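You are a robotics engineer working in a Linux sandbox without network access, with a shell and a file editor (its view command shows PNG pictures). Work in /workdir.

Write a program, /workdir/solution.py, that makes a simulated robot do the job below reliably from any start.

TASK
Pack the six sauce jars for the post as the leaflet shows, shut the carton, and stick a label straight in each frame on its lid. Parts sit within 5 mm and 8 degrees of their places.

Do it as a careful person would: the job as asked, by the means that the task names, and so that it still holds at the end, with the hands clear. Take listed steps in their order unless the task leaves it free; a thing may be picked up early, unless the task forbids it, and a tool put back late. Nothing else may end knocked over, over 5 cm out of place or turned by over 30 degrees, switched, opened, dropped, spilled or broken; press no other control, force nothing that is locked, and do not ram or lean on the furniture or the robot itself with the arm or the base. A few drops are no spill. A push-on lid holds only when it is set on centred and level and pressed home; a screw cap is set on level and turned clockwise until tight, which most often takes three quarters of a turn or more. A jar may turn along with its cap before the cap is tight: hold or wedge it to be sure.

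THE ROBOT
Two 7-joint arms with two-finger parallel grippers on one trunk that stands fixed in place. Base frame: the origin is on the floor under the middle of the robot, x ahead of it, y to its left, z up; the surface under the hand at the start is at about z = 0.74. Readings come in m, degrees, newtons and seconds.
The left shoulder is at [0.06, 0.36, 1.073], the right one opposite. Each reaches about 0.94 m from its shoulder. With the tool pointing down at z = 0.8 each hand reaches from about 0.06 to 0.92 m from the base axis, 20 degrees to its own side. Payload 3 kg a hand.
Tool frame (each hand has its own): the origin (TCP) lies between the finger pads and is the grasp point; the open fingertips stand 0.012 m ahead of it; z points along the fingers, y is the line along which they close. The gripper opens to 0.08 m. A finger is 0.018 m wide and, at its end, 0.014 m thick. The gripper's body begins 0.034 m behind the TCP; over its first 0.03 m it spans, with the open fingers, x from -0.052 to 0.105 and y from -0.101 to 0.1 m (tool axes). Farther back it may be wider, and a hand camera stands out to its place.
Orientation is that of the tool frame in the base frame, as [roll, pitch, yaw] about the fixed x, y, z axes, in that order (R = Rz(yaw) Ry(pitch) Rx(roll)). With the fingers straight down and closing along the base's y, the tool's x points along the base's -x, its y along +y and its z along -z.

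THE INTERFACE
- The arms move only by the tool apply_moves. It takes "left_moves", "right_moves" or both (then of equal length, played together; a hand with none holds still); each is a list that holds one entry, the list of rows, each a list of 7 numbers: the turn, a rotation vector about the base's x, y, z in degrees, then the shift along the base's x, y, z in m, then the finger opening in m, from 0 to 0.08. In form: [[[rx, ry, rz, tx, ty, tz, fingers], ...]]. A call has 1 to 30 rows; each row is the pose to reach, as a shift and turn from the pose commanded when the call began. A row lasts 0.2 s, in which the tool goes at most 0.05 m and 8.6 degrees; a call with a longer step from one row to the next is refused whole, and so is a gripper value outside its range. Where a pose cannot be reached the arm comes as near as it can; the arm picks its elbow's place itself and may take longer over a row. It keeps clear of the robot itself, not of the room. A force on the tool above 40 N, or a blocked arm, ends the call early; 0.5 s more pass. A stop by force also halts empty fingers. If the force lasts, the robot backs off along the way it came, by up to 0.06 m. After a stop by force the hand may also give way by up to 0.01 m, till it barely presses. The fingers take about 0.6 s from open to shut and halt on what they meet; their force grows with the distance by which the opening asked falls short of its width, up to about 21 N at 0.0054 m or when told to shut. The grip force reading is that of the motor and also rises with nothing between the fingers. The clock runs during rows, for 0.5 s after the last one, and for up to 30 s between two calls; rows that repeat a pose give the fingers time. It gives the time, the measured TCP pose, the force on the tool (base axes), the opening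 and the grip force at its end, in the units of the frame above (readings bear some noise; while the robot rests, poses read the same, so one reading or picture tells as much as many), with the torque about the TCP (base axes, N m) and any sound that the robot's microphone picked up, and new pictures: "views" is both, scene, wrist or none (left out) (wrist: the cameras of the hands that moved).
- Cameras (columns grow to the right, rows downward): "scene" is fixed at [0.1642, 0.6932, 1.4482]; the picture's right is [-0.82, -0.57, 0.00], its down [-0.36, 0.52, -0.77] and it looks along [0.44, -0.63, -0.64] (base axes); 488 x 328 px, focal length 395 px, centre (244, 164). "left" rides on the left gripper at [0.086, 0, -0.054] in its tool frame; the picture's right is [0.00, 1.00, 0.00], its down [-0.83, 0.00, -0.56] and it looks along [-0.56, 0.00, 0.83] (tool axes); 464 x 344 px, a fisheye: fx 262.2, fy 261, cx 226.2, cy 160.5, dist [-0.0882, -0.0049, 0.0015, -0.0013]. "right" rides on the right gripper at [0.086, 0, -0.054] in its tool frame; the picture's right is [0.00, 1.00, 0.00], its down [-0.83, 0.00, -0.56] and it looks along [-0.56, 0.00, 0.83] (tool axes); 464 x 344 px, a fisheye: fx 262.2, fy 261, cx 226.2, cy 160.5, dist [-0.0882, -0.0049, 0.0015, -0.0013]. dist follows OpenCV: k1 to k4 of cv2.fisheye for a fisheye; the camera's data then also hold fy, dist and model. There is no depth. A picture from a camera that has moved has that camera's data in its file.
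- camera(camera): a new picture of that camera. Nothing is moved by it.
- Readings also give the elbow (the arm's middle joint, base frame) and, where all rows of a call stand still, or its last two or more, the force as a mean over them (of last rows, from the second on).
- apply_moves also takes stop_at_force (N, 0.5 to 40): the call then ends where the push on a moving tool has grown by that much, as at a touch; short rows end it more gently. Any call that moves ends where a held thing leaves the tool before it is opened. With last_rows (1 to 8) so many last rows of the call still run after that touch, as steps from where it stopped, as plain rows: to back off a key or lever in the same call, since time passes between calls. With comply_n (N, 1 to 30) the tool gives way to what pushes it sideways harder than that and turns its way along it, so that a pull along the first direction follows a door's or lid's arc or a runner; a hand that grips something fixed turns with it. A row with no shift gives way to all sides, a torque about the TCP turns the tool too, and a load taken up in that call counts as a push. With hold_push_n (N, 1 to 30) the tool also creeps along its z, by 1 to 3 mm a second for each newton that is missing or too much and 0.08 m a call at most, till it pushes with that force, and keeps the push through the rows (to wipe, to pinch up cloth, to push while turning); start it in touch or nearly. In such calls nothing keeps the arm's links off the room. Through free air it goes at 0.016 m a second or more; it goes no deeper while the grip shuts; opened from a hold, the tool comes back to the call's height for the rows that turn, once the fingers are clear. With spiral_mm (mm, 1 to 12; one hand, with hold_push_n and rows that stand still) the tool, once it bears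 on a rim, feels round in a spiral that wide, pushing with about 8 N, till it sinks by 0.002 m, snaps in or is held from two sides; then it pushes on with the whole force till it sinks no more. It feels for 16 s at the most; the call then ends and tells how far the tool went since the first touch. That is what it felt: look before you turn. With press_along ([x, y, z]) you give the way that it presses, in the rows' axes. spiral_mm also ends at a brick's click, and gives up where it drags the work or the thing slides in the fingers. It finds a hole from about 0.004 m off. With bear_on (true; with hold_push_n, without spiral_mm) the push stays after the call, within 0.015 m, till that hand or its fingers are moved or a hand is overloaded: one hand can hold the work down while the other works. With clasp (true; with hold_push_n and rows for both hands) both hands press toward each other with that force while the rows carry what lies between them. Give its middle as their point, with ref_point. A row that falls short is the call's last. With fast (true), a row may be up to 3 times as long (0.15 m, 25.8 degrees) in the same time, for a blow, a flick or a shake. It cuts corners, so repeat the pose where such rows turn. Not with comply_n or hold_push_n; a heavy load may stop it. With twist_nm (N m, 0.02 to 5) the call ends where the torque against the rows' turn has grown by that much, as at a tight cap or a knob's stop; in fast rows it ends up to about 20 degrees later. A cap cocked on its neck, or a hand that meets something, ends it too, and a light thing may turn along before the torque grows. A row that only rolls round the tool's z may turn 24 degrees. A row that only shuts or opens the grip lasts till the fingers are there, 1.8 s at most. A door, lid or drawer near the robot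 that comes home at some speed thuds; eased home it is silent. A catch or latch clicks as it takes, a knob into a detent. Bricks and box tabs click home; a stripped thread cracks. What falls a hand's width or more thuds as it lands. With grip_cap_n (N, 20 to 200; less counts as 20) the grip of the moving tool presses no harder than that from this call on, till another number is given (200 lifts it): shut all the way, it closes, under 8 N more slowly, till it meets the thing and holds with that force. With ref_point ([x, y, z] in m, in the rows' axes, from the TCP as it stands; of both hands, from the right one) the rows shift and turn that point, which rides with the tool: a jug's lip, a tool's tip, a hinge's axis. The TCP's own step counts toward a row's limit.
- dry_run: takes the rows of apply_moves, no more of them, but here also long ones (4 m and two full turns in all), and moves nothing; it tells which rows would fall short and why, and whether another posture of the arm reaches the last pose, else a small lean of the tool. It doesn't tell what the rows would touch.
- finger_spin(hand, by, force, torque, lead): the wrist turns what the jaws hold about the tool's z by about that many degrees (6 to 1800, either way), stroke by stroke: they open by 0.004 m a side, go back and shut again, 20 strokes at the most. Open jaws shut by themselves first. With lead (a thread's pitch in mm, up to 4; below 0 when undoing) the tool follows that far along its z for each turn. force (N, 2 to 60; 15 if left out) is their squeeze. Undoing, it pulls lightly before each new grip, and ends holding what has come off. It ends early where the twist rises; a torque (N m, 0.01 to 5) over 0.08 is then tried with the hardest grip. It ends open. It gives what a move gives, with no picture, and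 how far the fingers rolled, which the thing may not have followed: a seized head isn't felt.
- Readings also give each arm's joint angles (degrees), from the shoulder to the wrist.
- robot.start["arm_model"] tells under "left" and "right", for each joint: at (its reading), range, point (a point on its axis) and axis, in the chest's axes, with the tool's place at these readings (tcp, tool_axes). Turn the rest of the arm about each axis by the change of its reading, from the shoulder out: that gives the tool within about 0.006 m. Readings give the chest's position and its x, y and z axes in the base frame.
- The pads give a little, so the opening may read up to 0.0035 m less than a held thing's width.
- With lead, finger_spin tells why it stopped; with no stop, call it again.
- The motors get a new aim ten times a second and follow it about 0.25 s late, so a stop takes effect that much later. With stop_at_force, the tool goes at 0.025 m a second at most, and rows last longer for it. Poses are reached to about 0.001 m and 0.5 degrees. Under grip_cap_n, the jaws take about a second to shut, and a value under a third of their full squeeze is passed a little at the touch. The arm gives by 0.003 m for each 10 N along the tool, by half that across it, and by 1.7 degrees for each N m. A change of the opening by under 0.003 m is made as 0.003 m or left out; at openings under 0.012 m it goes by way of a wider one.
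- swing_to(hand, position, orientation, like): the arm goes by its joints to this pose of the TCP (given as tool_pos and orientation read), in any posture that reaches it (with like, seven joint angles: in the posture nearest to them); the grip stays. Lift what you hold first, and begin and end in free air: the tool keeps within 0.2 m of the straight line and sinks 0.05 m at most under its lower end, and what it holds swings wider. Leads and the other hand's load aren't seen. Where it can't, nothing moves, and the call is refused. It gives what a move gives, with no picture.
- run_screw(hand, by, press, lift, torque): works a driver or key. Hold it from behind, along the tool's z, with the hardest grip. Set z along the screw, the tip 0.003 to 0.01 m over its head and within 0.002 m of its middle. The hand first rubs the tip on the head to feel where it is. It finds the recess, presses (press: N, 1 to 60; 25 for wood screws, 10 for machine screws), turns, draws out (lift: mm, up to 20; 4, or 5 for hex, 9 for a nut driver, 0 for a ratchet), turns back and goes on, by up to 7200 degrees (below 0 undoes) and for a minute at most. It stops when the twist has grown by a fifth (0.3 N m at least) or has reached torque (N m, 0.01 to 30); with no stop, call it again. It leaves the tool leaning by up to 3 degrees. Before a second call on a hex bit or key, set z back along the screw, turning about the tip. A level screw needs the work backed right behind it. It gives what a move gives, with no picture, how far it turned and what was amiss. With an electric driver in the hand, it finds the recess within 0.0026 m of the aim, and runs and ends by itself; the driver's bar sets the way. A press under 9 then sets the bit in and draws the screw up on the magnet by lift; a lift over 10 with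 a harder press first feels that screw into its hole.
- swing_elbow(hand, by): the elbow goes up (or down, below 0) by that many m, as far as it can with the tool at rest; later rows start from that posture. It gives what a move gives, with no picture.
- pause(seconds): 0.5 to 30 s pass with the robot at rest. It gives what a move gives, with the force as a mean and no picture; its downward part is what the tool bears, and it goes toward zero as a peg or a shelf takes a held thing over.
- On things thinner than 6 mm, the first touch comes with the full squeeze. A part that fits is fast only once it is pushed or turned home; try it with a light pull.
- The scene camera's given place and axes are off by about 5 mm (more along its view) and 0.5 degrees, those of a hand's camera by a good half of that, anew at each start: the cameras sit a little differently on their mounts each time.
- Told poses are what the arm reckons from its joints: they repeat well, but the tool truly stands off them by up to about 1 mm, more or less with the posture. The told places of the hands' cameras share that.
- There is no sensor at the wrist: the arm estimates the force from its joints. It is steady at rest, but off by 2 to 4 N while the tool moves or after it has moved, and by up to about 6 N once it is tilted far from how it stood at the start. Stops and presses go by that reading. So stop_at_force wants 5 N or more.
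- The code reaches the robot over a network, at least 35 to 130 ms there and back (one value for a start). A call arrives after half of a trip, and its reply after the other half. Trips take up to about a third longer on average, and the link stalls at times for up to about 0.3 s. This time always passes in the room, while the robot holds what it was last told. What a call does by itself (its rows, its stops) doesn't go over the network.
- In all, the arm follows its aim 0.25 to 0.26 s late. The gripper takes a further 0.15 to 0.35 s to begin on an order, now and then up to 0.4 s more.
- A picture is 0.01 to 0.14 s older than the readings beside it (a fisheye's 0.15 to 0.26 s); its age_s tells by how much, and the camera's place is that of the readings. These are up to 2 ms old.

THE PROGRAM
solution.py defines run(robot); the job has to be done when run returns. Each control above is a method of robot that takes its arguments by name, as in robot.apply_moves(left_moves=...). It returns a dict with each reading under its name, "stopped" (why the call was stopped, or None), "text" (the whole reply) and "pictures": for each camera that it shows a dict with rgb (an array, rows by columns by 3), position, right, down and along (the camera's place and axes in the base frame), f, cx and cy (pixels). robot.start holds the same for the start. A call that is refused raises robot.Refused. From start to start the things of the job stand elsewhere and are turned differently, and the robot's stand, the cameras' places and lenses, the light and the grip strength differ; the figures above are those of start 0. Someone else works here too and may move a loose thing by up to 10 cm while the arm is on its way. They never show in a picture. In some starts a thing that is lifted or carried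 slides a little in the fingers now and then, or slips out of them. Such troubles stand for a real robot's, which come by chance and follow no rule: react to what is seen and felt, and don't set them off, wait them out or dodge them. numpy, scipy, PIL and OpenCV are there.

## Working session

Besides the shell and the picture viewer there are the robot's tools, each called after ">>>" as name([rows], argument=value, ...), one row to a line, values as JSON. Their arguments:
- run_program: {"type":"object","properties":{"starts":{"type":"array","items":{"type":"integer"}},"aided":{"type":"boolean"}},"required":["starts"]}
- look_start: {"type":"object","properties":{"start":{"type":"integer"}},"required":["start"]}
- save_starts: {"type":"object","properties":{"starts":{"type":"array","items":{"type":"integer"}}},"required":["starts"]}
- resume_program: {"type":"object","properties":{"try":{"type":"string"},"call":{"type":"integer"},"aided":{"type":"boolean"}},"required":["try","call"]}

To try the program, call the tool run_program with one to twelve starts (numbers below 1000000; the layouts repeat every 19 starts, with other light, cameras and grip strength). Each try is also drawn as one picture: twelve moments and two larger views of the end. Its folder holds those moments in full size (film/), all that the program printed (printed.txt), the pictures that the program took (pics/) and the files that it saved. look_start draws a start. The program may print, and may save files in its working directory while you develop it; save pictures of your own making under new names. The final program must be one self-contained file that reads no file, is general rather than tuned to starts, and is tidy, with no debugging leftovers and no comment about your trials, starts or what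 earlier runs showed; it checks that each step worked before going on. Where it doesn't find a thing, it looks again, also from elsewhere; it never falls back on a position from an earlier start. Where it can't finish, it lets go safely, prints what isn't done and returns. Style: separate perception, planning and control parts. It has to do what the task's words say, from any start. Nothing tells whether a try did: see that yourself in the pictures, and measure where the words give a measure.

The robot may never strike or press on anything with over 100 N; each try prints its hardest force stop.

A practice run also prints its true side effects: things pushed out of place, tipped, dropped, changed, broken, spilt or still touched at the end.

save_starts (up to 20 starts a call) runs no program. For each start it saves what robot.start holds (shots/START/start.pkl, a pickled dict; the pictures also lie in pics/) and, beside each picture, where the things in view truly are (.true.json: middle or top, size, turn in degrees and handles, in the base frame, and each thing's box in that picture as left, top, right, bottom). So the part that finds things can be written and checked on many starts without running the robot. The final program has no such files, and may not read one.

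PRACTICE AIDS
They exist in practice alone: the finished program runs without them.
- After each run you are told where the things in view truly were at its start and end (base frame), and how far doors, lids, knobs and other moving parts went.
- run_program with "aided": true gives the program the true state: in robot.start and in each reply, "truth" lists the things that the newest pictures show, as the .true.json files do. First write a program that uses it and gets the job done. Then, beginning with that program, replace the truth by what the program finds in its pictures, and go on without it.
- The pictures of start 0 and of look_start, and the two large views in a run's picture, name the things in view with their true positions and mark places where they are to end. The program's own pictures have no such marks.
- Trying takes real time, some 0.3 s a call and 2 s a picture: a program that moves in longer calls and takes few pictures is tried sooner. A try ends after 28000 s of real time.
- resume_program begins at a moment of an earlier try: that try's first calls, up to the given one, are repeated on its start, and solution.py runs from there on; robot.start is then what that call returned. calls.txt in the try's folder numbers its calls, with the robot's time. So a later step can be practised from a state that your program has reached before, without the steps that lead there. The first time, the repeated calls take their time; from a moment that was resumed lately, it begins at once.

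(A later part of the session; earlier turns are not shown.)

```bash
cd /workdir; cat dev/p3_plan.py
```

```text
# ---------------------------------------------------------------------------
# Planning 1: reach, clearance and routes
# ---------------------------------------------------------------------------

SIDES = "left", "right"
OTHER_SIDE = dict(zip(SIDES, reversed(SIDES)))
SHOULDERS = {"left": np.array([0.06, 0.36, 1.073]), "right": np.array([0.06, -0.36, 1.073])}
REST_PLACES = {"left": np.array([0.42, 0.50, 1.04]), "right": np.array([0.42, -0.46, 1.04])}
UPPER_ARM, FOREARM, WRIST_OFFSET = 0.3266, 0.3928, 0.088
ROLL_MIDDLE = {"left": -45.0, "right": 45.0}        # the middle of the last joint's range
CAMERA_PLACE, CAMERA_AXIS = np.array([0.086, 0, -0.054]), np.array([-0.563, 0, 0.826])
WIDE_OPEN, HANDS_APART = 0.08, 0.225
HAND_EXTRAS = np.array([(87, 0, 20, 20, -38), (50, 0, 20, 12, -55),         # camera and its stalk
                        (-41, 0, 11, 22, -38), (-13, 0, 65, 78, -108)]) * MM    # plug and wrist


def tool_pose(place, yaw=0.0, lean=(0, 0, 0)):
    """Fingers down and turned by yaw, then leant by a rotation vector."""
    return shift(*place) @ turn(lean, 1.0) @ turn(Z, yaw) @ DOWN


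def flange_of(pose):
    return pose[:3, 3] - 0.207 * pose[:3, 2]


def bearing(side, place):
    way = place - SHOULDERS[side]
    return np.degrees(np.arctan2(way[1], way[0]))


def wrist_of(side, pose, forearm=None):
    """The wrist's place from the shoulder. It sits beside the tool's axis, on the side from which the forearm comes."""
    axis, flange = pose[:3, 2], flange_of(pose) - SHOULDERS[side]
    forearm = flange if forearm is None else forearm
    return flange - WRIST_OFFSET * unit(forearm - (forearm @ axis) * axis)


def wrist_angles(side, pose):
    """With the elbow up: how far the wrist bends inward, and how far the last joint is turned from mid-range."""
    forearm = None
    for _ in range(2):
        wrist = wrist_of(side, pose, forearm)
        outward, length = unit(wrist * (1, 1, 0)), np.linalg.norm(wrist)
        crook = np.arccos(min((length ** 2 + FOREARM ** 2 - UPPER_ARM ** 2) / (2 * FOREARM * length), 1))
        slope = crook + np.radians(12) - np.arcsin(wrist[2] / length)
        bend = np.degrees(np.arctan2(-pose[2, 2], pose[:3, 2] @ outward) - slope)
        slope += np.radians(min(bend - 20, 0))      # the arm swings its elbow to keep the wrist from straightening
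        forearm = outward * np.cos(slope) - Z * np.sin(slope)
    return bend, wrap(np.degrees(np.arctan2(-forearm @ pose[:3, 1], -forearm @ pose[:3, 0])) - ROLL_MIDDLE[side])


def split_pose(side, pose):
    """Place, yaw and lean of a tool pose; the yaw lies within the range of the last joint."""
    axis = np.cross(-Z, pose[:3, 2])
    lean = unit(axis) * np.degrees(np.arctan2(np.linalg.norm(axis), -pose[2, 2]))
    rough = bearing(side, flange_of(pose)) + ROLL_MIDDLE[side] + wrist_angles(side, pose)[1]
    return np.r_[pose[:3, 3], rough + wrap(yaw_of(turn(lean, -1.0) @ pose @ DOWN) - rough), lean]


def steps_between(side, start, goal, stride, spin):
    """Even steps to the goal, none longer than stride (m) and spin (degrees)."""
    first = split_pose(side, start)
    change = split_pose(side, goal) - first
    count = max(np.linalg.norm(change[:3]) / stride, (abs(change[3]) + np.linalg.norm(change[4:])) / spin, 1)
    shares = np.linspace(0, 1, 1 + int(np.ceil(count)))[1:]
    return [tool_pose(part[:3], part[3], part[4:]) for part in first + shares[:, None] * change]


def reach_margin(side, pose):
    """How far a pose lies within the arm's reach, in m; a degree at the wrist counts as 2 to 3 mm."""
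    wrist, (bend, roll) = wrist_of(side, pose), wrist_angles(side, pose)
    across = np.linalg.norm((flange_of(pose) - SHOULDERS[OTHER_SIDE[side]])[:2])
    return min(0.712 - np.linalg.norm(wrist), np.linalg.norm(wrist[:2]) - 0.207, across - 0.22,
               (148 - abs(roll)) * 2 * MM, (bend + 12) * 3 * MM)


def crowds_other_arm(side, pose):
    """Whether a pose lies so near the other arm's place of rest that this arm has to be lifted."""
    shoulder, hand = SHOULDERS[OTHER_SIDE[side]][:2], REST_PLACES[OTHER_SIDE[side]][:2]
    arm, way = hand - shoulder, flange_of(pose)[:2] - shoulder
    return np.linalg.norm(way - np.clip(way @ arm / (arm @ arm), 0, 1) * arm) < HANDS_APART


def hand_columns(opening, load=None):
    """The hand and its load as columns that reach back along the tool: middle x y, half x y, front z."""
    columns = [(*middle[:2], *half[:2], middle[2] + half[2]) for middle, half in hand_blocks(opening)]
    columns += list(HAND_EXTRAS)
    if load is not None:
        shape, grip = load
        points = apply(grip, np.vstack([shape.hull, shape.hull * (1, 1, 0)]))
        low, high = points.min(axis=0), points.max(axis=0)
        columns.append((*(low + high)[:2] / 2, *(high - low)[:2] / 2, high[2]))
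    return np.array(columns)


class Obstacles:
    """Points on the hulls of things."""

    def __init__(self, things):
        clouds = [apply(thing.pose, thing.shape.hull) for thing in things]
        self.count, self.points = len(clouds), np.vstack([np.zeros((0, 3)), *clouds])
        self.owners = np.repeat(np.arange(self.count), [len(cloud) for cloud in clouds]).astype(int)

    def gaps(self, pose, columns):
        """The gap between the hand and each thing, 0.1 m at most."""
        near = (np.abs(self.points[:, :2] - pose[:2, 3] + 0.08 * pose[:2, 2]) < 0.22).all(axis=1)
        local = apply(inverse(pose), self.points[near])[:, None]
        sideways = (np.abs(local[..., :2] - columns[:, :2]) - columns[:, 2:4]).max(axis=-1)
        gaps = np.full(self.count + 1, 0.1)
        np.minimum.at(gaps, self.owners[near], np.maximum(sideways, local[..., 2] - columns[:, 4]).min(axis=1))
        return gaps


def height_over_bench(pose, columns):
    lowest = columns[:, [0, 1, 4]] @ pose[2, :3] - columns[:, 2:4] @ np.abs(pose[2, :2])
    return pose[2, 3] + lowest.min() - BENCH


def strain(side, poses, columns, obstacles):
    """How awkward it is to hold the hand in these poses; endless if it cannot be done."""
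    if any(height_over_bench(pose, columns) < 1.5 * MM for pose in poses):
        return np.inf
    margin = min(reach_margin(side, pose) for pose in poses)
    if margin < 0:
        return np.inf
    gaps = np.min([obstacles.gaps(pose, columns) for pose in poses], axis=0)
    if gaps.min() < 1.5 * MM:
        return np.inf
    roll, leaning = wrist_angles(side, poses[0])[1] + ROLL_MIDDLE[side], 2 * (1 - poses[0][2, 2] ** 2) ** 2
    tight = 2 * np.exp(-gaps / (4 * MM)).sum() + np.exp(-margin / (15 * MM)) + crowds_other_arm(side, poses[0])
    return tight + 0.08 * (roll / 90) ** 2 + leaning


def plan_route(side, start, goal, columns, obstacles):
    """Waypoints that rise, cross and sink, as low and direct as clearance and reach allow."""
    best, best_cost, best_gap = None, np.inf, 0.0
    detours = itertools.product(np.arange(0, 0.2, 0.015), (0, 0.06, 0.12, 0.18, -0.08))
    for rise, pull in sorted(detours, key=lambda detour: 2 * detour[0] + abs(detour[1])):
        if 2 * rise + abs(pull) >= best_cost:
            break
        height = max(start[2, 3], goal[2, 3]) + rise
        first, last = (raised(pose, height - pose[2, 3]) for pose in (start, goal))
        corners = [first, last]
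        if pull:
            far = max(first[0, 3], last[0, 3]) - pull
            corners[1:1] = [shift(x=-pull if pull < 0 else min(far - pose[0, 3], 0)) @ pose for pose in corners]
        path = [first] + [pose for a, b in zip(corners, corners[1:]) for pose in steps_between(side, a, b, 0.02, 10)]
        gap = min(obstacles.gaps(pose, columns).min() for pose in path)
        margin = min(reach_margin(side, pose) for pose in path)
        cost = 2 * rise + abs(pull) + 40 * max(14 * MM - gap, 0) + 20 * max(-margin, 0)
        if cost < best_cost:
            best, best_cost, best_gap = corners + [goal], cost, gap
    if best_gap < 1 * MM:
        raise Setback("there is no clear way for the hand")
    return best


def camera_aimed(target, distance, heading, lean):
    """The tool pose whose camera faces the heading and looks straight at the target."""
    pose = turn(Z, heading) @ turn(Y, -lean) @ DOWN
    return shift(*(target - apply(pose, CAMERA_PLACE + distance * CAMERA_AXIS))) @ pose


def plan_viewpoint(side, target, distance, swing, obstacles):
    """A pose from which to look at a place, swung round it from the arm's own side; or None."""
    options = []
    for lean, more in itertools.product((0, -12, 12, -24, 24), (1.0, 1.25, 1.5)):
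        pose = camera_aimed(target, distance * more, bearing(side, target) + swing, lean)
        if pose[2, 3] > BENCH + 0.12:
            cost = strain(side, [pose], hand_columns(WIDE_OPEN), obstacles)
            options.append((cost + 0.1 * (lean / 12) ** 2 + more, pose))
    cost, pose = min(options, key=lambda option: option[0])
    return pose if np.isfinite(cost) else None


def plan_watch(side, hand, load, base, things):
    """Where the idle hand's camera sees most of a held thing and of a corner of its base; or None."""
    obstacles, options = Obstacles(things), []
    marks = [apply(thing.pose, thing.shape.points) for thing in (load, base)]
    target = (marks[0].mean(axis=0) + marks[1].mean(axis=0)) / 2
    for heading, lean, distance in itertools.product((30, 40, 50, 60, 70), (21, 29, 37), (0.33, 0.38, 0.43)):
        heading *= 1 if side == "right" else -1
        pose = camera_aimed(target, distance, heading, lean)
        if flat_distance(pose, hand.pose) < HANDS_APART:
            continue
        eye, cost = apply(pose, CAMERA_PLACE), strain(side, [pose], hand_columns(WIDE_OPEN), obstacles)
        blockers = [hand] + [thing for thing in things if thing not in (load, base) and thing.place[2] < BENCH + MM]
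        for points, weight in zip(marks, (2, 1)):
            cost += weight * np.any([thing.hides(eye, points, 0) for thing in blockers], axis=0).mean()
        options.append((cost + 2 * distance + 0.4 * np.cos(np.radians(2 * (heading - yaw_of(base.pose)))) ** 2, pose))
    cost, pose = min(options, key=lambda option: option[0], default=(np.inf, None))
    return pose if np.isfinite(cost) else None


def rest_pose(side):
    return tool_pose(REST_PLACES[side])


def sweep_poses(side):
    """Poses from which the two hand cameras together see the whole bench."""
    stops = {"left": ((0.43, 0.25, 10), (0.58, 0.10, 5), (0.72, 0.34, 0)),
             "right": ((0.41, -0.18, 10), (0.72, -0.20, 0), (0.56, -0.30, 5))}
    return [tool_pose((x, y, 1.045), 0, lean * Y) for x, y, lean in stops[side]]


# ---------------------------------------------------------------------------
# Planning 2: how each part is taken, and where it goes
# ---------------------------------------------------------------------------

ANY_TURN, HALF_TURN = tuple(range(0, 360, 15)), (0, 180)


@dataclass
class Handling:
    """How a kind of part is handled; lengths are in m."""

    grasps: list            # tool poses in the part's frame, each with a price
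    turns: tuple            # turns about its upright axis that make no difference
    approach: float         # finger openings: coming in, holding, letting go
    squeeze: float
    release: float
    width: tuple            # the range of the opening's reading while it is held
    mouth: float            # height above its seat at which it starts to enter
    push: float             # force (N) that ends the way in
    play: float             # how well it has to be aimed
    watched: bool           # whether the other hand's camera helps to aim it
    drop: float = 0.0       # it is let go so much higher, where the fingers cannot follow
    snug: float = 0.0       # on this last stretch it may bind, and takes a firmer push


def grasp(height, along=0.0, yaw=0.0, tilt=0.0):
    return shift(along * MM, 0, height * MM) @ turn(Z, yaw) @ turn(Y, tilt) @ DOWN


def round_grasps(height, extra=0.0):
    return [(grasp(height + abs(tilt) / 15, tilt=tilt), extra + abs(tilt) / 40)
            for tilt in (0, -8, 8, -16, 16, -24, 24, -32, 32)]


def fallen_grasps(height, middle, radius):
    """For a round part that has fallen over: aslant for standing it up; square or endwise for moving it as it lies."""
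    aslant = [(grasp(height, tilt=tilt), 6 + abs(tilt - 55) / 20) for tilt in (52, 62, 72)]
    aslant += [(grasp(2 * middle - 9, tilt=tilt), 6.5) for tilt in (-40, -48)]
    square = [(grasp(middle, along, tilt=90) @ turn(Z, half), 6 + along / 8)
              for along in (2, 8, 11.5) for half in HALF_TURN]
    endwise = [(grasp(middle, radius - 9, tilt=90) @ turn(Z, 90 + half), 9) for half in HALF_TURN]
    return aslant + square + endwise


def opening_for(tool_in_part, usual):
    """An endwise grasp needs the fingers wide open."""
    return WIDE_OPEN if abs(tool_in_part[2, 1]) > 0.9 else usual


def divider_grasps(offsets):
    return [(grasp(height, sense * along), (height - 30) / 8 + along / 150)
            for along in offsets for sense in (-1, 1) for height in (30, 33, 36)]


HANDLING = {
    PAD: Handling([(grasp(14), 0), (grasp(15), 0.15), (grasp(16), 0.6)], HALF_TURN, 0.048, 0.024, 0.046,
                  (0.015, 0.040), 0.042, 7, 0.0012, True),
    LONG: Handling(divider_grasps((0, 14, 28, 50, 68)), HALF_TURN, 0.018, 0.0, 0.018,
                   (0.0012, 0.005), 0.032, 8, 0.0015, True, snug=0.020),
    SHORT: Handling(divider_grasps((17, 28, 40)), HALF_TURN, 0.018, 0.0, 0.018,
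                    (0.0012, 0.005), 0.034, 8, 0.0015, True, snug=0.015),
    SLEEVE: Handling(round_grasps(45) + round_grasps(50, 2.5) + fallen_grasps(38, 24, 26.5), ANY_TURN, 0.068, 0.0,
                     0.060, (0.024, 0.050), 0.034, 7, 0.0025, False, drop=0.009),
    JAR: Handling(round_grasps(63) + fallen_grasps(48, 35, 22), ANY_TURN, 0.060, 0.030, 0.054,
                  (0.038, 0.072), 0.048, 7, 0.0015, False),
    LID: Handling([(grasp(94, yaw=yaw), 0) for yaw in (90, -90)], (0,), 0.040, 0.0, 0.040,
                  (0.007, 0.014), 0.022, 15, 0.0010, True),
}
PAD_SEAT, LONG_SEAT, LID_SEAT = shift(z=4 * MM), shift(z=14 * MM), shift(z=24 * MM)
SHORT_SEATS = [upright(side * 31.5 * MM, 0, 14 * MM, side * 90) for side in (-1, 1)]
CELL_SEATS = [shift(x * MM, y * MM, 14 * MM) for x in (-63, 0, 63) for y in (31.5, -31.5)]
LABEL_FRAMES = (ADDRESS, shift(-55 * MM, 0, 67.2 * MM)), (FRAGILE, shift(55 * MM, 0, 67.2 * MM))


@dataclass(eq=False)
class Seat:
    """Where a part belongs, in the frame of the thing that takes it."""

    base: Thing
    offset: np.ndarray

    @property
    def pose(self):
        return self.base.pose @ self.offset


@dataclass
class Transfer:
    """An arm, a grasp, and the part's turn when it is taken."""

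    side: str
    grasp: np.ndarray
    turn: float
    cost: float


def best_turn(side, pose, tool_in_part, turns, opening, obstacles):
    """The least strain of a grasp on a part at a pose, and the part's turn that gives it."""
    columns = hand_columns(opening_for(tool_in_part, opening))
    tools = [pose @ turn(Z, angle) @ tool_in_part for angle in turns]
    return min((strain(side, [tool, raised(tool, 0.03), raised(tool, 0.09)], columns, obstacles), angle)
               for tool, angle in zip(tools, turns))


def plan_transfer(thing, goal, others, busy_side, failed=()):
    """The easiest way for one hand to take a thing and set it at the goal; or None.

    The busy hand is favoured. The arms and grasps of transfers that have failed are shunned.
    """
    way, obstacles, best = HANDLING[thing.shape], Obstacles(others), None
    for (tool_in_part, price), side in itertools.product(way.grasps, SIDES):
        price += 0.2 * (side != busy_side) + 0.4 * ((thing.place[1] > goal[1, 3] - 0.08) != (side == "left"))
        price += 0.5 * sum(old.side == side for old in failed) ** 2
        price += 0.5 * sum(old.grasp is tool_in_part for old in failed)
        if best and price >= best.cost:
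            continue
        taking, angle = best_turn(side, thing.pose, tool_in_part, way.turns, way.approach, obstacles)
        if price + taking >= (best.cost if best else np.inf):
            continue
        leaving, _ = best_turn(side, goal, tool_in_part, way.turns, way.release, obstacles)
        cost = price + taking + leaving
        if cost < (best.cost if best else np.inf):
            best = Transfer(side, tool_in_part, angle, cost)
    return best


def plan_stopover(thing, goal, others, spots, busy_side):
    """Where best to set down a thing that no hand can bring to its goal at once; or None.

    A fallen thing that cannot be stood up from where it lies is first laid where there is room for that.
    """
    def best_of(legs):
        options = []
        for stop, onward in legs:
            first = plan_transfer(thing, stop, others, busy_side)
            second = first and plan_transfer(Thing(thing.shape, stop), onward, others, first.side)
            if second:
                options.append((first.cost + second.cost, stop))
        return min(options, key=lambda option: option[0])[1] if options else None

    obstacles, footprint = Obstacles(others), np.array([[0, 0, *thing.shape.hull[:, :2].max(axis=0), 0.2]])
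    rooms = sorted(((obstacles.gaps(spot, footprint).min(), spot) for spot in spots), key=lambda room: -room[0])
    stop = best_of((spot, goal) for room, spot in rooms if room > 8 * MM)
    if stop is None and thing.lies:
        stop = best_of((spot @ lying, spot) for room, spot in rooms[:3] if room > 25 * MM
                       for lying in thing.shape.fallen.guesses)
    return stop


def way_in(shape):
    """A part's poses, from its seat, on the way in.

    A divider has little play between the walls. It dips one end in, brings that against
    the wall, which nudges the carton into line, and only then lowers the other end.
    """
    if shape not in (LONG, SHORT):
        return [shift(z=HANDLING[shape].drop - 1.5 * MM)]
    dip = np.degrees(4.5 * MM / shape.hull[:, 0].max())
    stages = (-2.5, 39, dip), (-2.5, 31.5, dip), (3, 31.5, dip), (3, 26, 0), (2, 22, 0), (2, -1.5, 0)
    return [shift(x * MM, 0, z * MM) @ turn(Y, slant) for x, z, slant in stages]


def misfit(shape, pose, wanted):
    """The largest sideways and upward miss of a part's underside, and its lean from the wanted pose."""
    offset = inverse(wanted) @ pose
    if shape.period == 0:
        points = np.zeros((1, 3))
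    else:
        points = shape.hull * (1, 1, 0)
    miss = apply(offset, points) - points
    return np.linalg.norm(miss[:, :2], axis=1).max(), miss[:, 2].max(), lean_of(offset)


# ---------------------------------------------------------------------------
# Planning 3: peeling a label off by its free end, and laying it down
# ---------------------------------------------------------------------------

class LabelMoves:
    """Tool poses in a label's frame (mm). The fingers slope down towards it and close on its faces.

    The label bends at two creases; its first third, the tab, juts out from the feeder.
    A skew swings the hand sideways in the label's plane, away from what stands near.
    """

    HALF, THIRD, BITE = 40.0, 26.7, 2.5     # the tab's end lies BITE behind the TCP
    JAW, PARTED, HOVER = 44.0, 26.0, 1.8
    LAYING_SLOPE = 70.0

    def __init__(self, side, slope, skew):
        self.side, self.slope, self.skew = side, slope, skew
        corner = 9 * abs(np.sin(np.radians(skew))) + 12 * (np.cos(np.radians(skew)) - 1)
        self.flip = turn(Z, 0 if side == "left" else 180) @ shift(z=-corner * MM) @ turn(Y, skew)
        self.along = np.array([np.cos(np.radians(slope)), -np.sin(np.radians(slope))])
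        self.across = np.array([-self.along[1], self.along[0]])

    def for_laying(self):
        return LabelMoves(self.side, self.LAYING_SLOPE, self.skew)

    def tool(self, point, slope=None):
        slope = self.slope if slope is None else slope
        return shift(0, point[0] * MM, point[1] * MM) @ turn(X, 90 - slope) @ DOWN @ self.flip

    @property
    def grip(self):
        """The pose of a straight, held label in the tool frame."""
        return inverse(self.tool((self.BITE - self.HALF, 0), 0))

    def under_tab(self, bend, jaw, back=0.0, up=0.0):
        """The lower finger under the end of the tab, which is bent up by so many degrees."""
        end = np.array([-np.cos(np.radians(bend)), np.sin(np.radians(bend))]) * self.THIRD
        end += (self.THIRD - self.HALF - back, up)
        return self.tool(end + self.BITE * self.along + jaw / 2 * self.across)

    def peeled(self, angle, up=0.0):
        """Holding the tab while the middle third rises at an angle; the far crease bends half as much."""
        angles = np.radians([angle, max(angle - (self.slope - angle) / 2, 0)])
        crease = self.THIRD * np.array([-np.cos(angles).sum(), np.sin(angles).sum()]) + (self.HALF, up)
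        return self.tool(crease - (self.THIRD - self.BITE) * self.along)

    def hanging(self):
        """The held label hangs straight down over the frame's middle."""
        return self.tool((0, 2 * self.HALF + 12), 90)

    def fingertips(self, pose):
        return apply(pose @ inverse(self.flip), 12 * MM * Z) / MM

    def laid(self, slide):
        """The label is pressed down up to its tab, as far as that leaves the lower finger clear of the lid."""
        clearance = self.fingertips(self.peeled(0) @ slide)[2] - 14 * self.along[0]
        return self.peeled(np.degrees(max(self.HOVER - clearance, -4) / self.THIRD))

    def parted(self, pressed, gap):
        """The fingers have parted from a pose in which they held the tab; the lower one has stayed at it."""
        return shift(0, *(gap / 2 * self.across + (0, 0.5)) * MM) @ pressed

    def rocked(self, pressed, grip):
        """Just beyond upright: the upper fingertip hovers over the label, and the lower one has bent the tab down."""
        overlap = np.clip(self.fingertips(inverse(grip))[1] + self.HALF, 6, 22)
        behind = np.sqrt((self.THIRD + 1) ** 2 - (overlap + 3) ** 2)
        place = self.THIRD - self.HALF - behind + self.PARTED / 2, 14 + self.HOVER
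        return shift(self.fingertips(pressed)[0] * MM) @ self.tool(place, 94)

    def opened_by(self, more):
        """The step, in the tool frame, that keeps the upper finger in place while the fingers open further."""
        return inverse(self.flip) @ shift(y=-more / 2 * MM) @ self.flip

    def dab(self, third, height):
        return LabelMoves(self.side, 90, 0).tool((third * self.THIRD, 12 + height))


def plan_label(label, frame, others):
    """The moves with the least strain that bring a label from the feeder into its frame; or None."""
    obstacles, options = Obstacles(others), []
    for side, slope, skew in itertools.product(SIDES, (60, 55, 65, 50, 45, 40), (0, -8, 8, -16, 16, -24, 24)):
        taking = LabelMoves(side, slope, skew)
        laying = taking.for_laying()
        cost = strain(side, [label.pose @ taking.under_tab(0, taking.JAW, back) for back in (14, 0)],
                      hand_columns(taking.JAW * MM), obstacles)
        cost += strain(side, [label.pose @ taking.peeled(slope, up) for up in (0, 40)], hand_columns(0), obstacles)
        cost += strain(side, [frame @ laying.peeled(angle) for angle in (15, laying.slope)], hand_columns(0), obstacles)
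        rocked = frame @ laying.rocked(laying.peeled(0), laying.grip)
        cost += strain(side, [raised(rocked, 0.008)], hand_columns(0), obstacles)
        options.append((cost + abs(slope - 60) / 12 + abs(skew) / 40, taking))
    cost, taking = min(options, key=lambda option: option[0])
    return taking if np.isfinite(cost) else None
```

```bash
cd /workdir; cat dev/p4_control.py; sed -n 1,250p dev/p5_job.py
```

```text
# ---------------------------------------------------------------------------
# Control 1: one arm with its fingers and its camera
# ---------------------------------------------------------------------------

CRUISE, CARRY = (0.04, 8), (0.025, 6)       # paces, in m and degrees a row
RISE, SLOW, PEEL, CREEP = (0.008, 2), (0.005, 2), (0.004, 2), (0.002, 1)


class Arm:
    ROWS = 30

    def __init__(self, robot, side):
        self.robot, self.side, self.mount = robot, side, Correction(MOUNT_SPREAD)
        self._read(robot.start)
        self.easy_joints = self.joints
        self.aim, self.asked = self.pose, self.opening      # what was last commanded
        self.load = self.grip = None                        # the held thing and its pose in the tool frame
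        self.width = self.pinch = None                      # how wide it reads; its pose in the tool frame at first
        self.source = self.taken_at = None                  # its pose and the tool's when it was taken

    def _read(self, reply):
        self.pose = shift(*reply[self.side + "_tool_pos"])
        self.pose[:3, :3] = Rotation.from_euler("xyz", reply[self.side + "_orientation"], degrees=True).as_matrix()
        self.opening, self.squeeze = reply[self.side + "_opening"], reply[self.side + "_gripper_force"]
        self.joints, self.stopped = reply[self.side + "_joint angles"], reply["stopped"] or ""

    @property
    def rests(self):
        """Whether the hand is at its place of rest, or lifted above it."""
        offset = self.aim - rest_pose(self.side)
        return np.abs(offset[:2]).max() < 0.02 and offset[2, 3] > -0.02

    def _play(self, poses, openings, **options):
        """One call. Rows count from the commanded pose, which is tracked here."""
        rows = [[*Rotation.from_matrix(pose[:3, :3] @ self.aim[:3, :3].T).as_rotvec(degrees=True),
                 *(pose[:3, 3] - self.aim[:3, 3]), opening] for pose, opening in zip(poses, openings)]
        try:
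            reply = self.robot.apply_moves(**{self.side + "_moves": [np.array(rows).tolist()]}, **options)
        except self.robot.Refused as refusal:
            raise Setback(f"a move was refused ({refusal})") from refusal
        self._read(reply)
        self.asked = openings[-1]
        fell_short = "out of reach" in reply["text"]
        lag = twist_of(inverse(poses[-1]) @ self.pose)
        self.aim = self.pose if self.stopped or fell_short else nudged(poses[-1], 0.3 * lag)
        if self.load is not None:
            self.load.pose, self.load.held_look = self.pose @ self.grip, self.load.shape.squeezed(self.opening)
        if fell_short and (np.abs(lag) > spread(3, 3, 3, 1.5, 1.5, 1.5)).any():
            raise Setback("a pose was out of reach")

    def move(self, *goals, pace=CRUISE, opening=None, guard=None):
        """Go through the goals. With a guard (N), stop at a touch and return False."""
        opening = self.asked if opening is None else opening
        path, last = [], self.aim
        for goal in goals:
            if np.abs(goal - last).max() > 1e-4:
                path += steps_between(self.side, last, goal, *pace) + [goal] * (pace in (CRUISE, CARRY))
            last = goal
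        path += [last] * (1 if pace in (CRUISE, CARRY) else 2)
        while path:
            part = path[:self.ROWS]
            self._play(part, [opening] * len(part), **({"stop_at_force": guard} if guard else {}))
            done = len(part)
            if self.load is not None and not self.holds():
                raise Setback(f"the {self.load.shape.name} slipped out of the fingers")
            if "left the tool" in self.stopped:         # also said when a soft thing merely settles
                done = 1 + int(np.argmin([np.abs(pose - self.pose).max() for pose in part]))
                path[done:done + 1] = steps_between(self.side, self.aim, path[min(done, len(path) - 1)], *pace)
            elif self.stopped and guard:
                return False
            elif self.stopped:
                raise Setback("the hand met something on its way")
            path = path[done:]
        return True

    def unwind(self):
        """If the shoulder or the forearm has wound itself up towards a joint's end, swing to the place of rest."""
        if np.abs(self.joints[:5:2]).max() > 135:
            goal = rest_pose(self.side)
            angles = Rotation.from_matrix(goal[:3, :3]).as_euler("xyz", degrees=True)
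            with contextlib.suppress(self.robot.Refused):
                self._read(self.robot.swing_to(hand=self.side, position=goal[:3, 3].tolist(),
                                               orientation=angles.tolist(), like=list(self.easy_joints)))
                self.aim = self.pose

    def set_fingers(self, opening, pose=None):
        """Open or shut, and meanwhile go to a pose that lies close by."""
        goal = self.aim if pose is None else pose
        for _ in range(2):
            poses = [self.aim, goal] + [goal] * (pose is not None)
            self._play(poses, [opening] * len(poses))
            if not self.stopped:
                return

    def shut(self, opening):
        """Close the fingers, and wait till a soft thing has stopped quivering between them."""
        for _ in range(8):
            before = self.opening
            self._play([self.aim] * 2, [opening] * 2)
            if abs(self.opening - before) < 0.5 * MM and not self.stopped:
                return

    def take(self, thing, grip, width):
        """Note what the shut fingers should now hold; returns whether they do."""
        self.width = width
        if self.holds():
            self.load, self.grip, self.pinch = thing, grip, grip
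            self.source, self.taken_at = thing.pose, self.aim
        return self.load is not None

    def holds(self):
        return self.width[0] <= self.opening <= self.width[1] and self.squeeze > 0.5

    def unload(self):
        self.load.held_look, self.load = None, None

    def let_go(self, opening):
        self.unload()
        self.set_fingers(opening)

    def columns(self, opening=None):
        load = None if self.load is None else (self.load.shape, self.grip)
        return hand_columns(max(self.opening, opening or 0.0), load)

    def look(self):
        picture = self.robot.camera(camera=self.side)["pictures"][self.side]
        return View(picture, self.pose, self.opening, self.mount)

    def watch(self, worker):
        """A picture of what the other arm is doing."""
        view = self.look()
        view.stance.freedom, view.in_the_way = OTHER_ARM_SPREAD, [hand_as_thing(worker.pose, worker.opening)]
        return view


# ---------------------------------------------------------------------------
# Control 2: both arms, getting about the bench and looking at it
# ---------------------------------------------------------------------------

TRIES = 6
LOOK_HEIGHT = BENCH + 0.125


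class Hands:
    """One arm is busy at a time. The other one rests, or watches it with its camera."""

    def __init__(self, robot, bench):
        self.arms, self.bench = {side: Arm(robot, side) for side in SIDES}, bench
        self.busy, self.idle = self.arms.values()
        self.watching = False

    @property
    def loaded(self):
        """The arm that holds something, or None."""
        return next((arm for arm in self.arms.values() if arm.load is not None), None)

    def travel(self, arm, goal, opening=WIDE_OPEN):
        """Go by a clear way; empty fingers take the given opening."""
        other = self.arms[OTHER_SIDE[arm.side]]
        if other.rests and crowds_other_arm(arm.side, goal):
            other.move(raised(rest_pose(other.side), 0.36))
        if arm.rests:
            arm.move(rest_pose(arm.side))
        opening = opening if arm.load is None else None
        obstacles = Obstacles(self.bench.besides(arm.load))
        route = plan_route(arm.side, arm.aim, goal, arm.columns(opening), obstacles)
        arm.move(*route, pace=CRUISE if arm.load is None else CARRY, opening=opening)

    def use(self, side):
        """The arm on this side, once the other one is out of its way."""
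        if side != self.busy.side:
            self.busy, self.idle = self.idle, self.busy
        self.watching = False
        if not self.idle.rests:
            self.travel(self.idle, rest_pose(self.idle.side))
            self.idle.unwind()
        return self.busy

    def set_down(self, pose, tool):
        """Let the held thing go at a pose, which it has with the tool at the given one, and rise."""
        arm = self.use(self.loaded.side)
        thing = arm.load
        self.travel(arm, raised(tool, 0.05))
        arm.move(raised(tool, 0.015), raised(tool, -0.001), pace=SLOW, guard=7)
        arm.let_go(min(arm.opening + 0.018, WIDE_OPEN))
        thing.pose = pose
        arm.move(raised(arm.aim, 0.07), pace=RISE)

    def put_back(self):
        self.set_down(self.loaded.source, self.loaded.taken_at)

    def back_off(self, arm):
        """Rise clear with what is still held, or with open fingers."""
        for _ in range(2):
            with contextlib.suppress(Setback):
                if arm.load is not None and not arm.holds():
                    self.bench.note_fall(arm.load, arm.source)
                    arm.unload()
                if arm.load is None and arm.opening < 0.05:
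                    arm.set_fingers(arm.opening + 0.014)
                arm.move(raised(arm.pose, max(LOOK_HEIGHT - arm.pose[2, 3], 0.01)), pace=SLOW)
                return

    @contextlib.contextmanager
    def recovering(self):
        """A setback ends the block, and leaves the hands ready for another try."""
        try:
            yield
        except Setback as setback:
            print(f"Setback: {setback}.")
            for arm in self.busy, self.idle:
                self.back_off(arm)
                arm.unwind()

    def withdraw(self):
        """Put back whatever is still held, and take both hands clear."""
        for _ in range(TRIES):
            with self.recovering():
                if self.loaded:
                    self.put_back()
                self.use(self.busy.side)
                self.use(self.idle.side)
                return

    def views(self):
        return [self.busy.look()] + ([self.idle.watch(self.busy)] if self.watching else [])

    def view_of(self, place, distance, swing):
        """A list with one picture of a place, or with none if the busy arm cannot get there."""
        arm = self.use(self.busy.side)
        pose = plan_viewpoint(arm.side, place, distance, swing, Obstacles(self.bench.besides(arm.load)))
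        if pose is None:
            return []
        self.travel(arm, pose)
        return [arm.look()]

    def sweep(self):
        """Pictures of the whole bench, as far as empty hands can take them."""
        views = []
        for side in (side for side in SIDES if self.arms[side].load is None):
            arm = self.use(side)
            for pose in sweep_poses(side):
                self.travel(arm, pose)
                views.append(arm.look())
        return views

    def post_watcher(self):
        """Bring the idle hand's camera to where it sees the busy hand's load over the parcel."""
        hand = hand_as_thing(self.busy.pose, self.busy.opening)
        pose = plan_watch(self.idle.side, hand, self.busy.load, self.bench.parcel, self.bench.things)
        if pose is not None:
            self.watching = True
            with contextlib.suppress(Setback):      # a view from short of that pose will do
                self.travel(self.idle, pose)

    def take_stock(self):
        """Find all things of the job, with closer looks at doubtful ones."""
        views = self.sweep()
        for _ in range(3):
            doubtful = self.bench.take_stock(views)
            if not doubtful:
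                break
            for thing in doubtful[:3]:
                self.use(min(SIDES, key=lambda side: abs(np.linalg.norm(thing.place - SHOULDERS[side]) - 0.55)))
                views += self.view_of(thing.place, 0.28, 0)

    def calibrate(self, side):
        """Learn how a hand's camera sits, from pictures of the foam pad taken from three sides."""
        pad, mount = self.bench.one(PAD), self.arms[side].mount
        for _ in range(TRIES):
            with self.recovering():
                self.use(side)
                views = [view for swing in (-70, 0, 70) for view in self.view_of(pad.place, 0.22, swing)]
                before = pad.pose, mount.pose
                fit([pad], views, others=self.bench.things, reaches=WIDE_FIT, mounts=[mount])
                if pad.support > 0.85:
                    return
                pad.pose, mount.pose = before
                self.locate(pad)
        raise Unfinished(f"the {side} camera could not be calibrated")

    def locate(self, thing):
        """Find a thing from where the busy arm is, else from elsewhere. Returns the picture if the first one did."""
        bench, view, views = self.bench, self.busy.look(), []
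        if bench.confirm(thing, [view]) or bench.search(thing, [view], 0.15):
            return view
        for swing in (0, -60, 60):
            fresh = self.view_of(thing.place, 0.30, swing)
            if fresh and (bench.confirm(thing, fresh) or bench.search(thing, fresh, 0.22)):
                return None
            views += fresh
        if bench.search(thing, self.sweep(), 1.0) or bench.search(thing, views, 0.22, askew=True):
            return None
        raise Unfinished(f"the {thing.shape.name} cannot be found")

    def locate_parcel(self):
        """Find the parcel under the held thing; returns the pictures that show it."""
        parcel, views = self.bench.parcel, self.views()
        if self.bench.confirm(parcel, views) or self.bench.search(parcel, views, 0.15):
            return views
        self.use(self.idle.side)
        self.locate(parcel)
        raise Setback(f"the {parcel.shape.name} was hidden or has been moved")


# ---------------------------------------------------------------------------
# Control 3: bringing parts to their seats
# ---------------------------------------------------------------------------

class Packer:
    def __init__(self, hands):
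        self.hands, self.bench = hands, hands.bench
        self.chosen, self.failed = None, []     # the latest transfer, and those that went wrong for this seat

    def plan(self, part, goal):
        return plan_transfer(part, goal, self.bench.besides(part), self.hands.busy.side, self.failed)

    def next_part(self, shape, goal):
        """The loose part that lies in or on the parcel, else the nearest one that a hand can bring to the goal."""
        def distance(part):
            return flat_distance(part.pose, self.bench.parcel.pose)

        parts = sorted(self.bench.loose(shape), key=distance)
        return next((part for part in parts if distance(part) < 0.11 or self.plan(part, goal)), parts[0])

    def approach(self, part, goal):
        """Bring a hand over a part, for a grasp that also suits its goal; returns the grasp and a picture."""
        view = plan = layout = None
        for attempt in range(TRIES):
            if attempt < 2 or self.bench.differs_from(layout):
                plan, layout = self.plan(part, goal), self.bench.layout()
            if plan is None:
                break
            self.chosen = plan
            arm, tool = self.hands.use(plan.side), part.pose @ turn(Z, plan.turn) @ plan.grasp
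            above = raised(tool, max(LOOK_HEIGHT - tool[2, 3], 0.06))
            if view is not None and flat_distance(arm.pose, above) < 0.02 and (arm.pose[:3, 0] @ above[:3, 0]) > 0.8:
                part.pose = part.pose @ turn(Z, plan.turn)
                arm.move(above, pace=CARRY)
                if not arm.move(raised(tool, 0.032), pace=SLOW, guard=10):
                    raise Setback(f"the hand met something near the {part.shape.name}")
                return plan.grasp, view
            self.hands.travel(arm, above, opening_for(plan.grasp, HANDLING[part.shape].approach))
            view = self.hands.locate(part)
            for moved in self.bench.review([view], part.place) if view else []:
                with contextlib.suppress(Unfinished):
                    self.hands.locate(moved)
        raise Setback(f"the {part.shape.name} is not where the hand can take it")

    def pick(self, part, goal):
        """Take a part and lift it a little."""
        tool_in_part, view = self.approach(part, goal)
        arm, way = self.hands.busy, HANDLING[part.shape]
        before, close = part.pose, arm.look()
        proof = [close, view] if part.lies else [close]     # a fallen part shows few edges from close by
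        if not self.bench.confirm(part, proof) or flat_distance(before, part.pose) > 4 * MM:
            raise Setback(f"the {part.shape.name} is no longer under the hand")
        self.bench.confirm(part, [close, view])
        tool = part.pose @ tool_in_part
        if not arm.move(raised(tool, 0.030), tool, pace=SLOW, guard=7):
            raise Setback(f"the fingers met something at the {part.shape.name}")
        arm.shut(way.squeeze)
        if not arm.take(part, inverse(tool_in_part), way.width):
            raise Setback(f"the fingers did not get hold of the {part.shape.name}")
        arm.move(raised(arm.aim, 0.02), pace=SLOW)

    def best_turn(self, goal):
        """The turn that the held part best has at a goal."""
        arm = self.hands.busy
        way = HANDLING[arm.load.shape]
        obstacles = Obstacles(self.bench.besides(arm.load))
        cost, angle = best_turn(arm.side, goal, inverse(arm.grip), way.turns, way.release, obstacles)
        if not np.isfinite(cost):
            raise Setback(f"the hand cannot bring the {arm.load.shape.name} to its place")
        return turn(Z, angle)

    def fetch(self, part, goal):
        """Take a part in a grasp that suits its goal. A fallen or distant one is first set on a free spot."""
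        for _ in range(2):
            if self.plan(part, goal):
                break
            spot = plan_stopover(part, goal, self.bench.besides(part), self.bench.spots, self.hands.busy.side)
            if spot is None:
```

```bash
cd /workdir; sed -n 250,520p dev/p5_job.py
```

```text
            if spot is None:
                raise Unfinished(f"no hand can bring the {part.shape.name} to its place")
            self.pick(part, spot)
            spot = spot @ self.best_turn(spot)
            self.hands.set_down(spot, spot @ inverse(self.hands.busy.grip))
        self.pick(part, goal)

    def carry(self, seat, watched):
        """Bring the held part high over its seat; returns its turn there."""
        arm = self.hands.use(self.hands.loaded.side)
        turned = self.best_turn(raised(seat.pose, HANDLING[arm.load.shape].drop))
        tops = [apply(thing.pose, thing.shape.hull)[:, 2].max() for thing in self.bench.packed]
        over = raised(seat.pose @ turned, max([*tops, BENCH + 0.064]) + 0.016 - seat.pose[2, 3])
        self.hands.travel(arm, over @ inverse(arm.grip))
        if watched:
            self.hands.post_watcher()
        return turned

    def aim(self, seat, watched):
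        """Bring the held part right over the mouth of its seat, by pictures that show both; returns its turn."""
        turned, arm = self.carry(seat, watched), self.hands.busy
        part, way = arm.load, HANDLING[arm.load.shape]
        for attempt in range(8):
            views = self.hands.locate_parcel()
            if not self.bench.fit_held(part, seat.base, views, arm.pose, arm.pinch):
                raise Setback(f"the {part.shape.name} cannot be seen over its place")
            arm.grip = inverse(arm.pose) @ part.pose
            over = raised(seat.pose @ turned, way.mouth + 0.006)
            aside, high, lean = misfit(part.shape, part.pose, over)
            if aside < way.play * (1 + attempt / 4) and high < 4 * MM and lean < 2:
                return turned
            tool = over @ inverse(arm.grip)
            if aside > 15 * MM:
                turned = self.carry(seat, watched)
            elif not arm.move(raised(tool, max(high, 0) / 2), tool, pace=SLOW, guard=7):
                break
        raise Setback(f"the {part.shape.name} cannot be lined up with its place")

    def insert(self, seat, watched):
        """Lower the held part till it is home, let go and rise."""
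        turned, arm = self.aim(seat, watched), self.hands.busy
        part, way = arm.load, HANDLING[arm.load.shape]
        path = [seat.pose @ step @ turned @ inverse(arm.grip) for step in way_in(part.shape)]
        arm.move(*path, pace=CREEP, guard=way.push)
        if 2.5 * MM < arm.pose[2, 3] - path[-1][2, 3] < way.snug:
            arm.move(path[-1], pace=CREEP, guard=2 * way.push)
        short = arm.pose[2, 3] - path[-1][2, 3]
        if short > 5 * MM:
            arm.move(raised(arm.pose, way.mouth + 0.012 - short), pace=SLOW)
            raise Setback(f"the {part.shape.name} does not go in")
        arm.let_go(way.release)
        arm.move(raised(arm.aim, 0.06), pace=RISE)

    def sits(self, part, seat):
        """Whether a part that left the fingers sits in its seat; in doubt, it is looked at from the sides too."""
        turned = turn(Z, 180 * (part.pose[:3, 0] @ seat.pose[:3, 0] < 0))
        views = self.hands.views()
        for swing in (None, -50, 50):
            if swing is not None:
                views += self.hands.view_of(seat.pose[:3, 3] + 0.04 * Z, 0.22, swing)
            part.pose = seat.pose @ turned
            seen = self.bench.fit_seated(part, seat.base, views)
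            aside, high, lean = misfit(part.shape, part.pose, seat.pose @ turned)
            if seen and aside < 4 * MM and high < 4 * MM and lean < 6:
                part.pose = upright(*part.place[:2], seat.pose[2, 3], yaw_of(part.pose))
                return True
        return False

    def pack_one(self, shape, seats):
        """Put a part in the first of the free seats; returns the seat in which it is then seen."""
        hands, self.failed = self.hands, []
        for attempt in range(2 * TRIES):
            if attempt > 1 and self.chosen:
                self.failed.append(self.chosen)
            with hands.recovering():
                if hands.loaded and attempt % 3 == 2:
                    hands.put_back()
                if not hands.loaded:
                    goal = raised(seats[0].pose, HANDLING[shape].drop)
                    part = self.next_part(shape, goal)
                    self.fetch(part, goal)
                self.insert(seats[0], HANDLING[shape].watched or attempt > 0)
            with hands.recovering():
                if not hands.loaded:
                    for seat in [seat for seat in seats if flat_distance(seat.pose, part.pose) < 0.05]:
                        if self.sits(part, seat):
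                            self.bench.mark_packed(part)
                            return seat
                    hands.locate(part)
        raise Unfinished(f"the {shape.name} could not be put in its place")

    def pack(self, shape, seats):
        while seats:
            filled = self.pack_one(shape, seats)
            seats = [seat for seat in seats if seat is not filled]


# ---------------------------------------------------------------------------
# Control 4: sticking labels
# ---------------------------------------------------------------------------

PINCHED_LABEL = 0.0002, 0.002       # the range of the opening's reading while a label is held


class Labeller:
    def __init__(self, hands):
        self.hands, self.bench = hands, hands.bench

    def approach(self, label, frame):
        """Bring a hand over the label's tab; returns the moves that it is to make."""
        others = [thing for thing in self.bench.things if thing.shape not in (FEEDER, ADDRESS, FRAGILE)]
        for _ in range(TRIES):
            moves = plan_label(label, frame.pose, others)
            if moves is None:
                raise Unfinished(f"no hand can reach the {label.shape.name}")
            arm, before = self.hands.use(moves.side), label.pose
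            self.hands.travel(arm, label.pose @ moves.under_tab(0, moves.JAW, 14, 50), moves.JAW * MM)
            if self.hands.locate(label) and flat_distance(before, label.pose) < 6 * MM:
                return moves
        raise Setback(f"the {label.shape.name} does not stay in one place")

    def pinch_tab(self, label, moves):
        """Bend the tab up with the lower finger and shut the fingers on it; returns whether they hold it."""
        arm, bend = self.hands.busy, moves.slope - 10

        def under(*how):
            return label.pose @ moves.under_tab(*how)

        way_under = [under(0, moves.JAW, back, up) for back, up in ((14, 45), (14, 0), (2, 0))]
        if not arm.move(*way_under, pace=SLOW, guard=7):
            return False
        arm.move(*(under(angle, moves.JAW) for angle in np.arange(10, bend + 1, 5)), pace=(0.003, 2))
        for gap in np.linspace(moves.JAW, 0, 8)[1:]:
            arm.set_fingers(gap * MM, under(moves.slope - 10 * gap / moves.JAW, gap))
        arm.set_fingers(0.0)
        return arm.take(label, moves.grip, PINCHED_LABEL)

    def peel(self, label, frame):
        """Take a label off the feeder; returns the moves for laying it."""
        moves = self.approach(label, frame)
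        arm, start = self.hands.busy, label.pose
        if not self.pinch_tab(label, moves):
            arm.set_fingers(max(arm.asked, 0.014))
            arm.move(shift(*(-0.025 * start[:3, 1])) @ arm.aim, pace=SLOW)
            raise Setback(f"the fingers did not get hold of the {label.shape.name}")
        arm.move(*(start @ moves.peeled(angle) for angle in np.arange(10, moves.slope + 1, 5)),
                 start @ moves.peeled(moves.slope, 30), pace=PEEL)
        return moves.for_laying()

    def aim(self, frame, moves):
        """Bring the held label over its frame; returns the change of the tool's poses that makes up for any slide."""
        arm = self.hands.use(self.hands.loaded.side)
        label, before = arm.load, frame.pose
        self.hands.travel(arm, frame.pose @ moves.hanging())
        self.hands.post_watcher()
        views = self.hands.locate_parcel()
        if flat_distance(before, frame.pose) > 15 * MM:
            raise Setback("the parcel has been moved")
        self.bench.fit_held(label, frame.base, views, arm.pose, arm.pinch, (0, -4, -8, 4, 8))
        arm.grip = inverse(arm.pose) @ label.pose
        return arm.pinch @ inverse(arm.grip)

    def lay(self, frame, moves):
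        """Set the label's far end down and roll the rest onto the lid, up to the tab."""
        slide, arm = self.aim(frame, moves), self.hands.busy
        arm.move(frame.pose @ moves.peeled(moves.slope, 16) @ slide, pace=CARRY)
        arm.move(*(frame.pose @ moves.peeled(angle) @ slide for angle in np.arange(moves.slope, 14, -7)), pace=PEEL)
        arm.move(frame.pose @ moves.laid(slide) @ slide, pace=(0.001, 1), guard=7)

    def let_go(self, frame, moves):
        """The tab sticks to the lower finger. The upper one holds the label down while that one pulls free."""
        arm = self.hands.busy
        label, pressed = arm.load, inverse(frame.pose) @ arm.pose
        rocked = frame.pose @ moves.rocked(pressed, arm.grip)
        arm.unload()
        arm.move(arm.aim)
        for gap in (8, moves.PARTED):
            arm.set_fingers(gap * MM, frame.pose @ moves.parted(pressed, gap))
        arm.move(rocked, raised(rocked, -6 * MM), pace=CREEP, guard=7)
        arm.move(raised(arm.aim, -1.5 * MM), pace=CREEP)
        for _ in range(5):
            arm.set_fingers(arm.asked + 4 * MM, arm.aim @ moves.opened_by(4))
        arm.move(raised(arm.pose, 0.09), pace=RISE)
        arm.set_fingers(0.0)
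        if arm.take(label, arm.pinch, PINCHED_LABEL):
            raise Setback(f"the {label.shape.name} stuck to the fingers")

    def press_on(self, label, frame, moves):
        """Press each third of a laid label down with the fingertips; returns whether it is then seen in its frame.

        They skim from the far end to the tab, which may still stand up and is thereby folded over.
        """
        hands, arm = self.hands, self.hands.arms[moves.side]
        if arm is not hands.busy:
            hands.travel(hands.use(moves.side), frame.pose @ moves.dab(0, 90), 0.0)
        hands.locate_parcel()
        arm.move(*(frame.pose @ moves.dab(1, height) for height in (45, 10)), pace=CARRY, opening=0.0)
        for third in (1, 0, -1):
            arm.move(frame.pose @ moves.dab(third, 4), pace=SLOW, guard=10)
            arm.move(frame.pose @ moves.dab(third, -6), pace=CREEP, guard=10)
            arm.move(frame.pose @ moves.dab(third, 4), pace=CREEP)
        arm.move(frame.pose @ moves.dab(-1, 30), frame.pose @ moves.dab(0, 60), pace=RISE)
        views = hands.locate_parcel()
        label.pose = frame.pose
        seen = self.bench.confirm(label, views)
        error = inverse(frame.pose) @ label.pose
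        return seen and np.linalg.norm(error[:2, 3]) < 5 * MM and abs(yaw_of(error)) < 8

    def stick(self, shape, frame):
        """Returns whether the label is seen straight in its frame."""
        hands, label = self.hands, self.bench.one(shape)
        for _ in range(TRIES):
            with hands.recovering():
                if not hands.loaded:
                    moves = self.peel(label, frame)
                self.lay(frame, moves)
                self.let_go(frame, moves)
            if not hands.loaded and flat_distance(label.pose, frame.pose) < 0.04:
                break
        else:
            raise Unfinished(f"the {shape.name} could not be brought to its frame")
        straight = False
        for _ in range(2):
            with hands.recovering():
                straight = straight or self.press_on(label, frame, moves)
        self.bench.mark_packed(label)
        return straight


# ---------------------------------------------------------------------------
# The job
# ---------------------------------------------------------------------------

def leaflet_steps(hands, flaws):
    """Does the job; yields the name of each step before it begins."""
    bench, packer, labeller = hands.bench, Packer(hands), Labeller(hands)
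    yield "finding the things"
    hands.take_stock()
    for side in reversed(SIDES):
        hands.calibrate(side)
    for step, shape, offsets in (("the foam pad", PAD, [PAD_SEAT]), ("the long divider", LONG, [LONG_SEAT]),
                                 ("the short dividers", SHORT, SHORT_SEATS), ("the net sleeves", SLEEVE, CELL_SEATS)):
        yield step
        packer.pack(shape, [Seat(bench.parcel, offset) for offset in offsets])
    yield "the jars"
    packer.pack(JAR, [Seat(thing, np.eye(4)) for thing in bench.packed if thing.shape is SLEEVE])
    yield "the lid"
    packer.pack(LID, [Seat(bench.parcel, LID_SEAT)])
    for shape, offset in LABEL_FRAMES:
        yield f"the {shape.name}"
        if not labeller.stick(shape, Seat(bench.parcel, offset)):
            flaws.append(f"the {shape.name} is not seen straight in its frame")


def run(robot):
    hands, step, flaws = Hands(robot, Bench()), None, []
    try:
        for step in leaflet_steps(hands, flaws):
            print(f"Step: {step}.")
    except (Setback, Unfinished) as trouble:
        flaws.append(f"{step} and what follows, as {trouble}")
    hands.withdraw()
    print(f"Not done: {'; '.join(flaws)}." if flaws else "The parcel is packed, shut and labelled.")
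```

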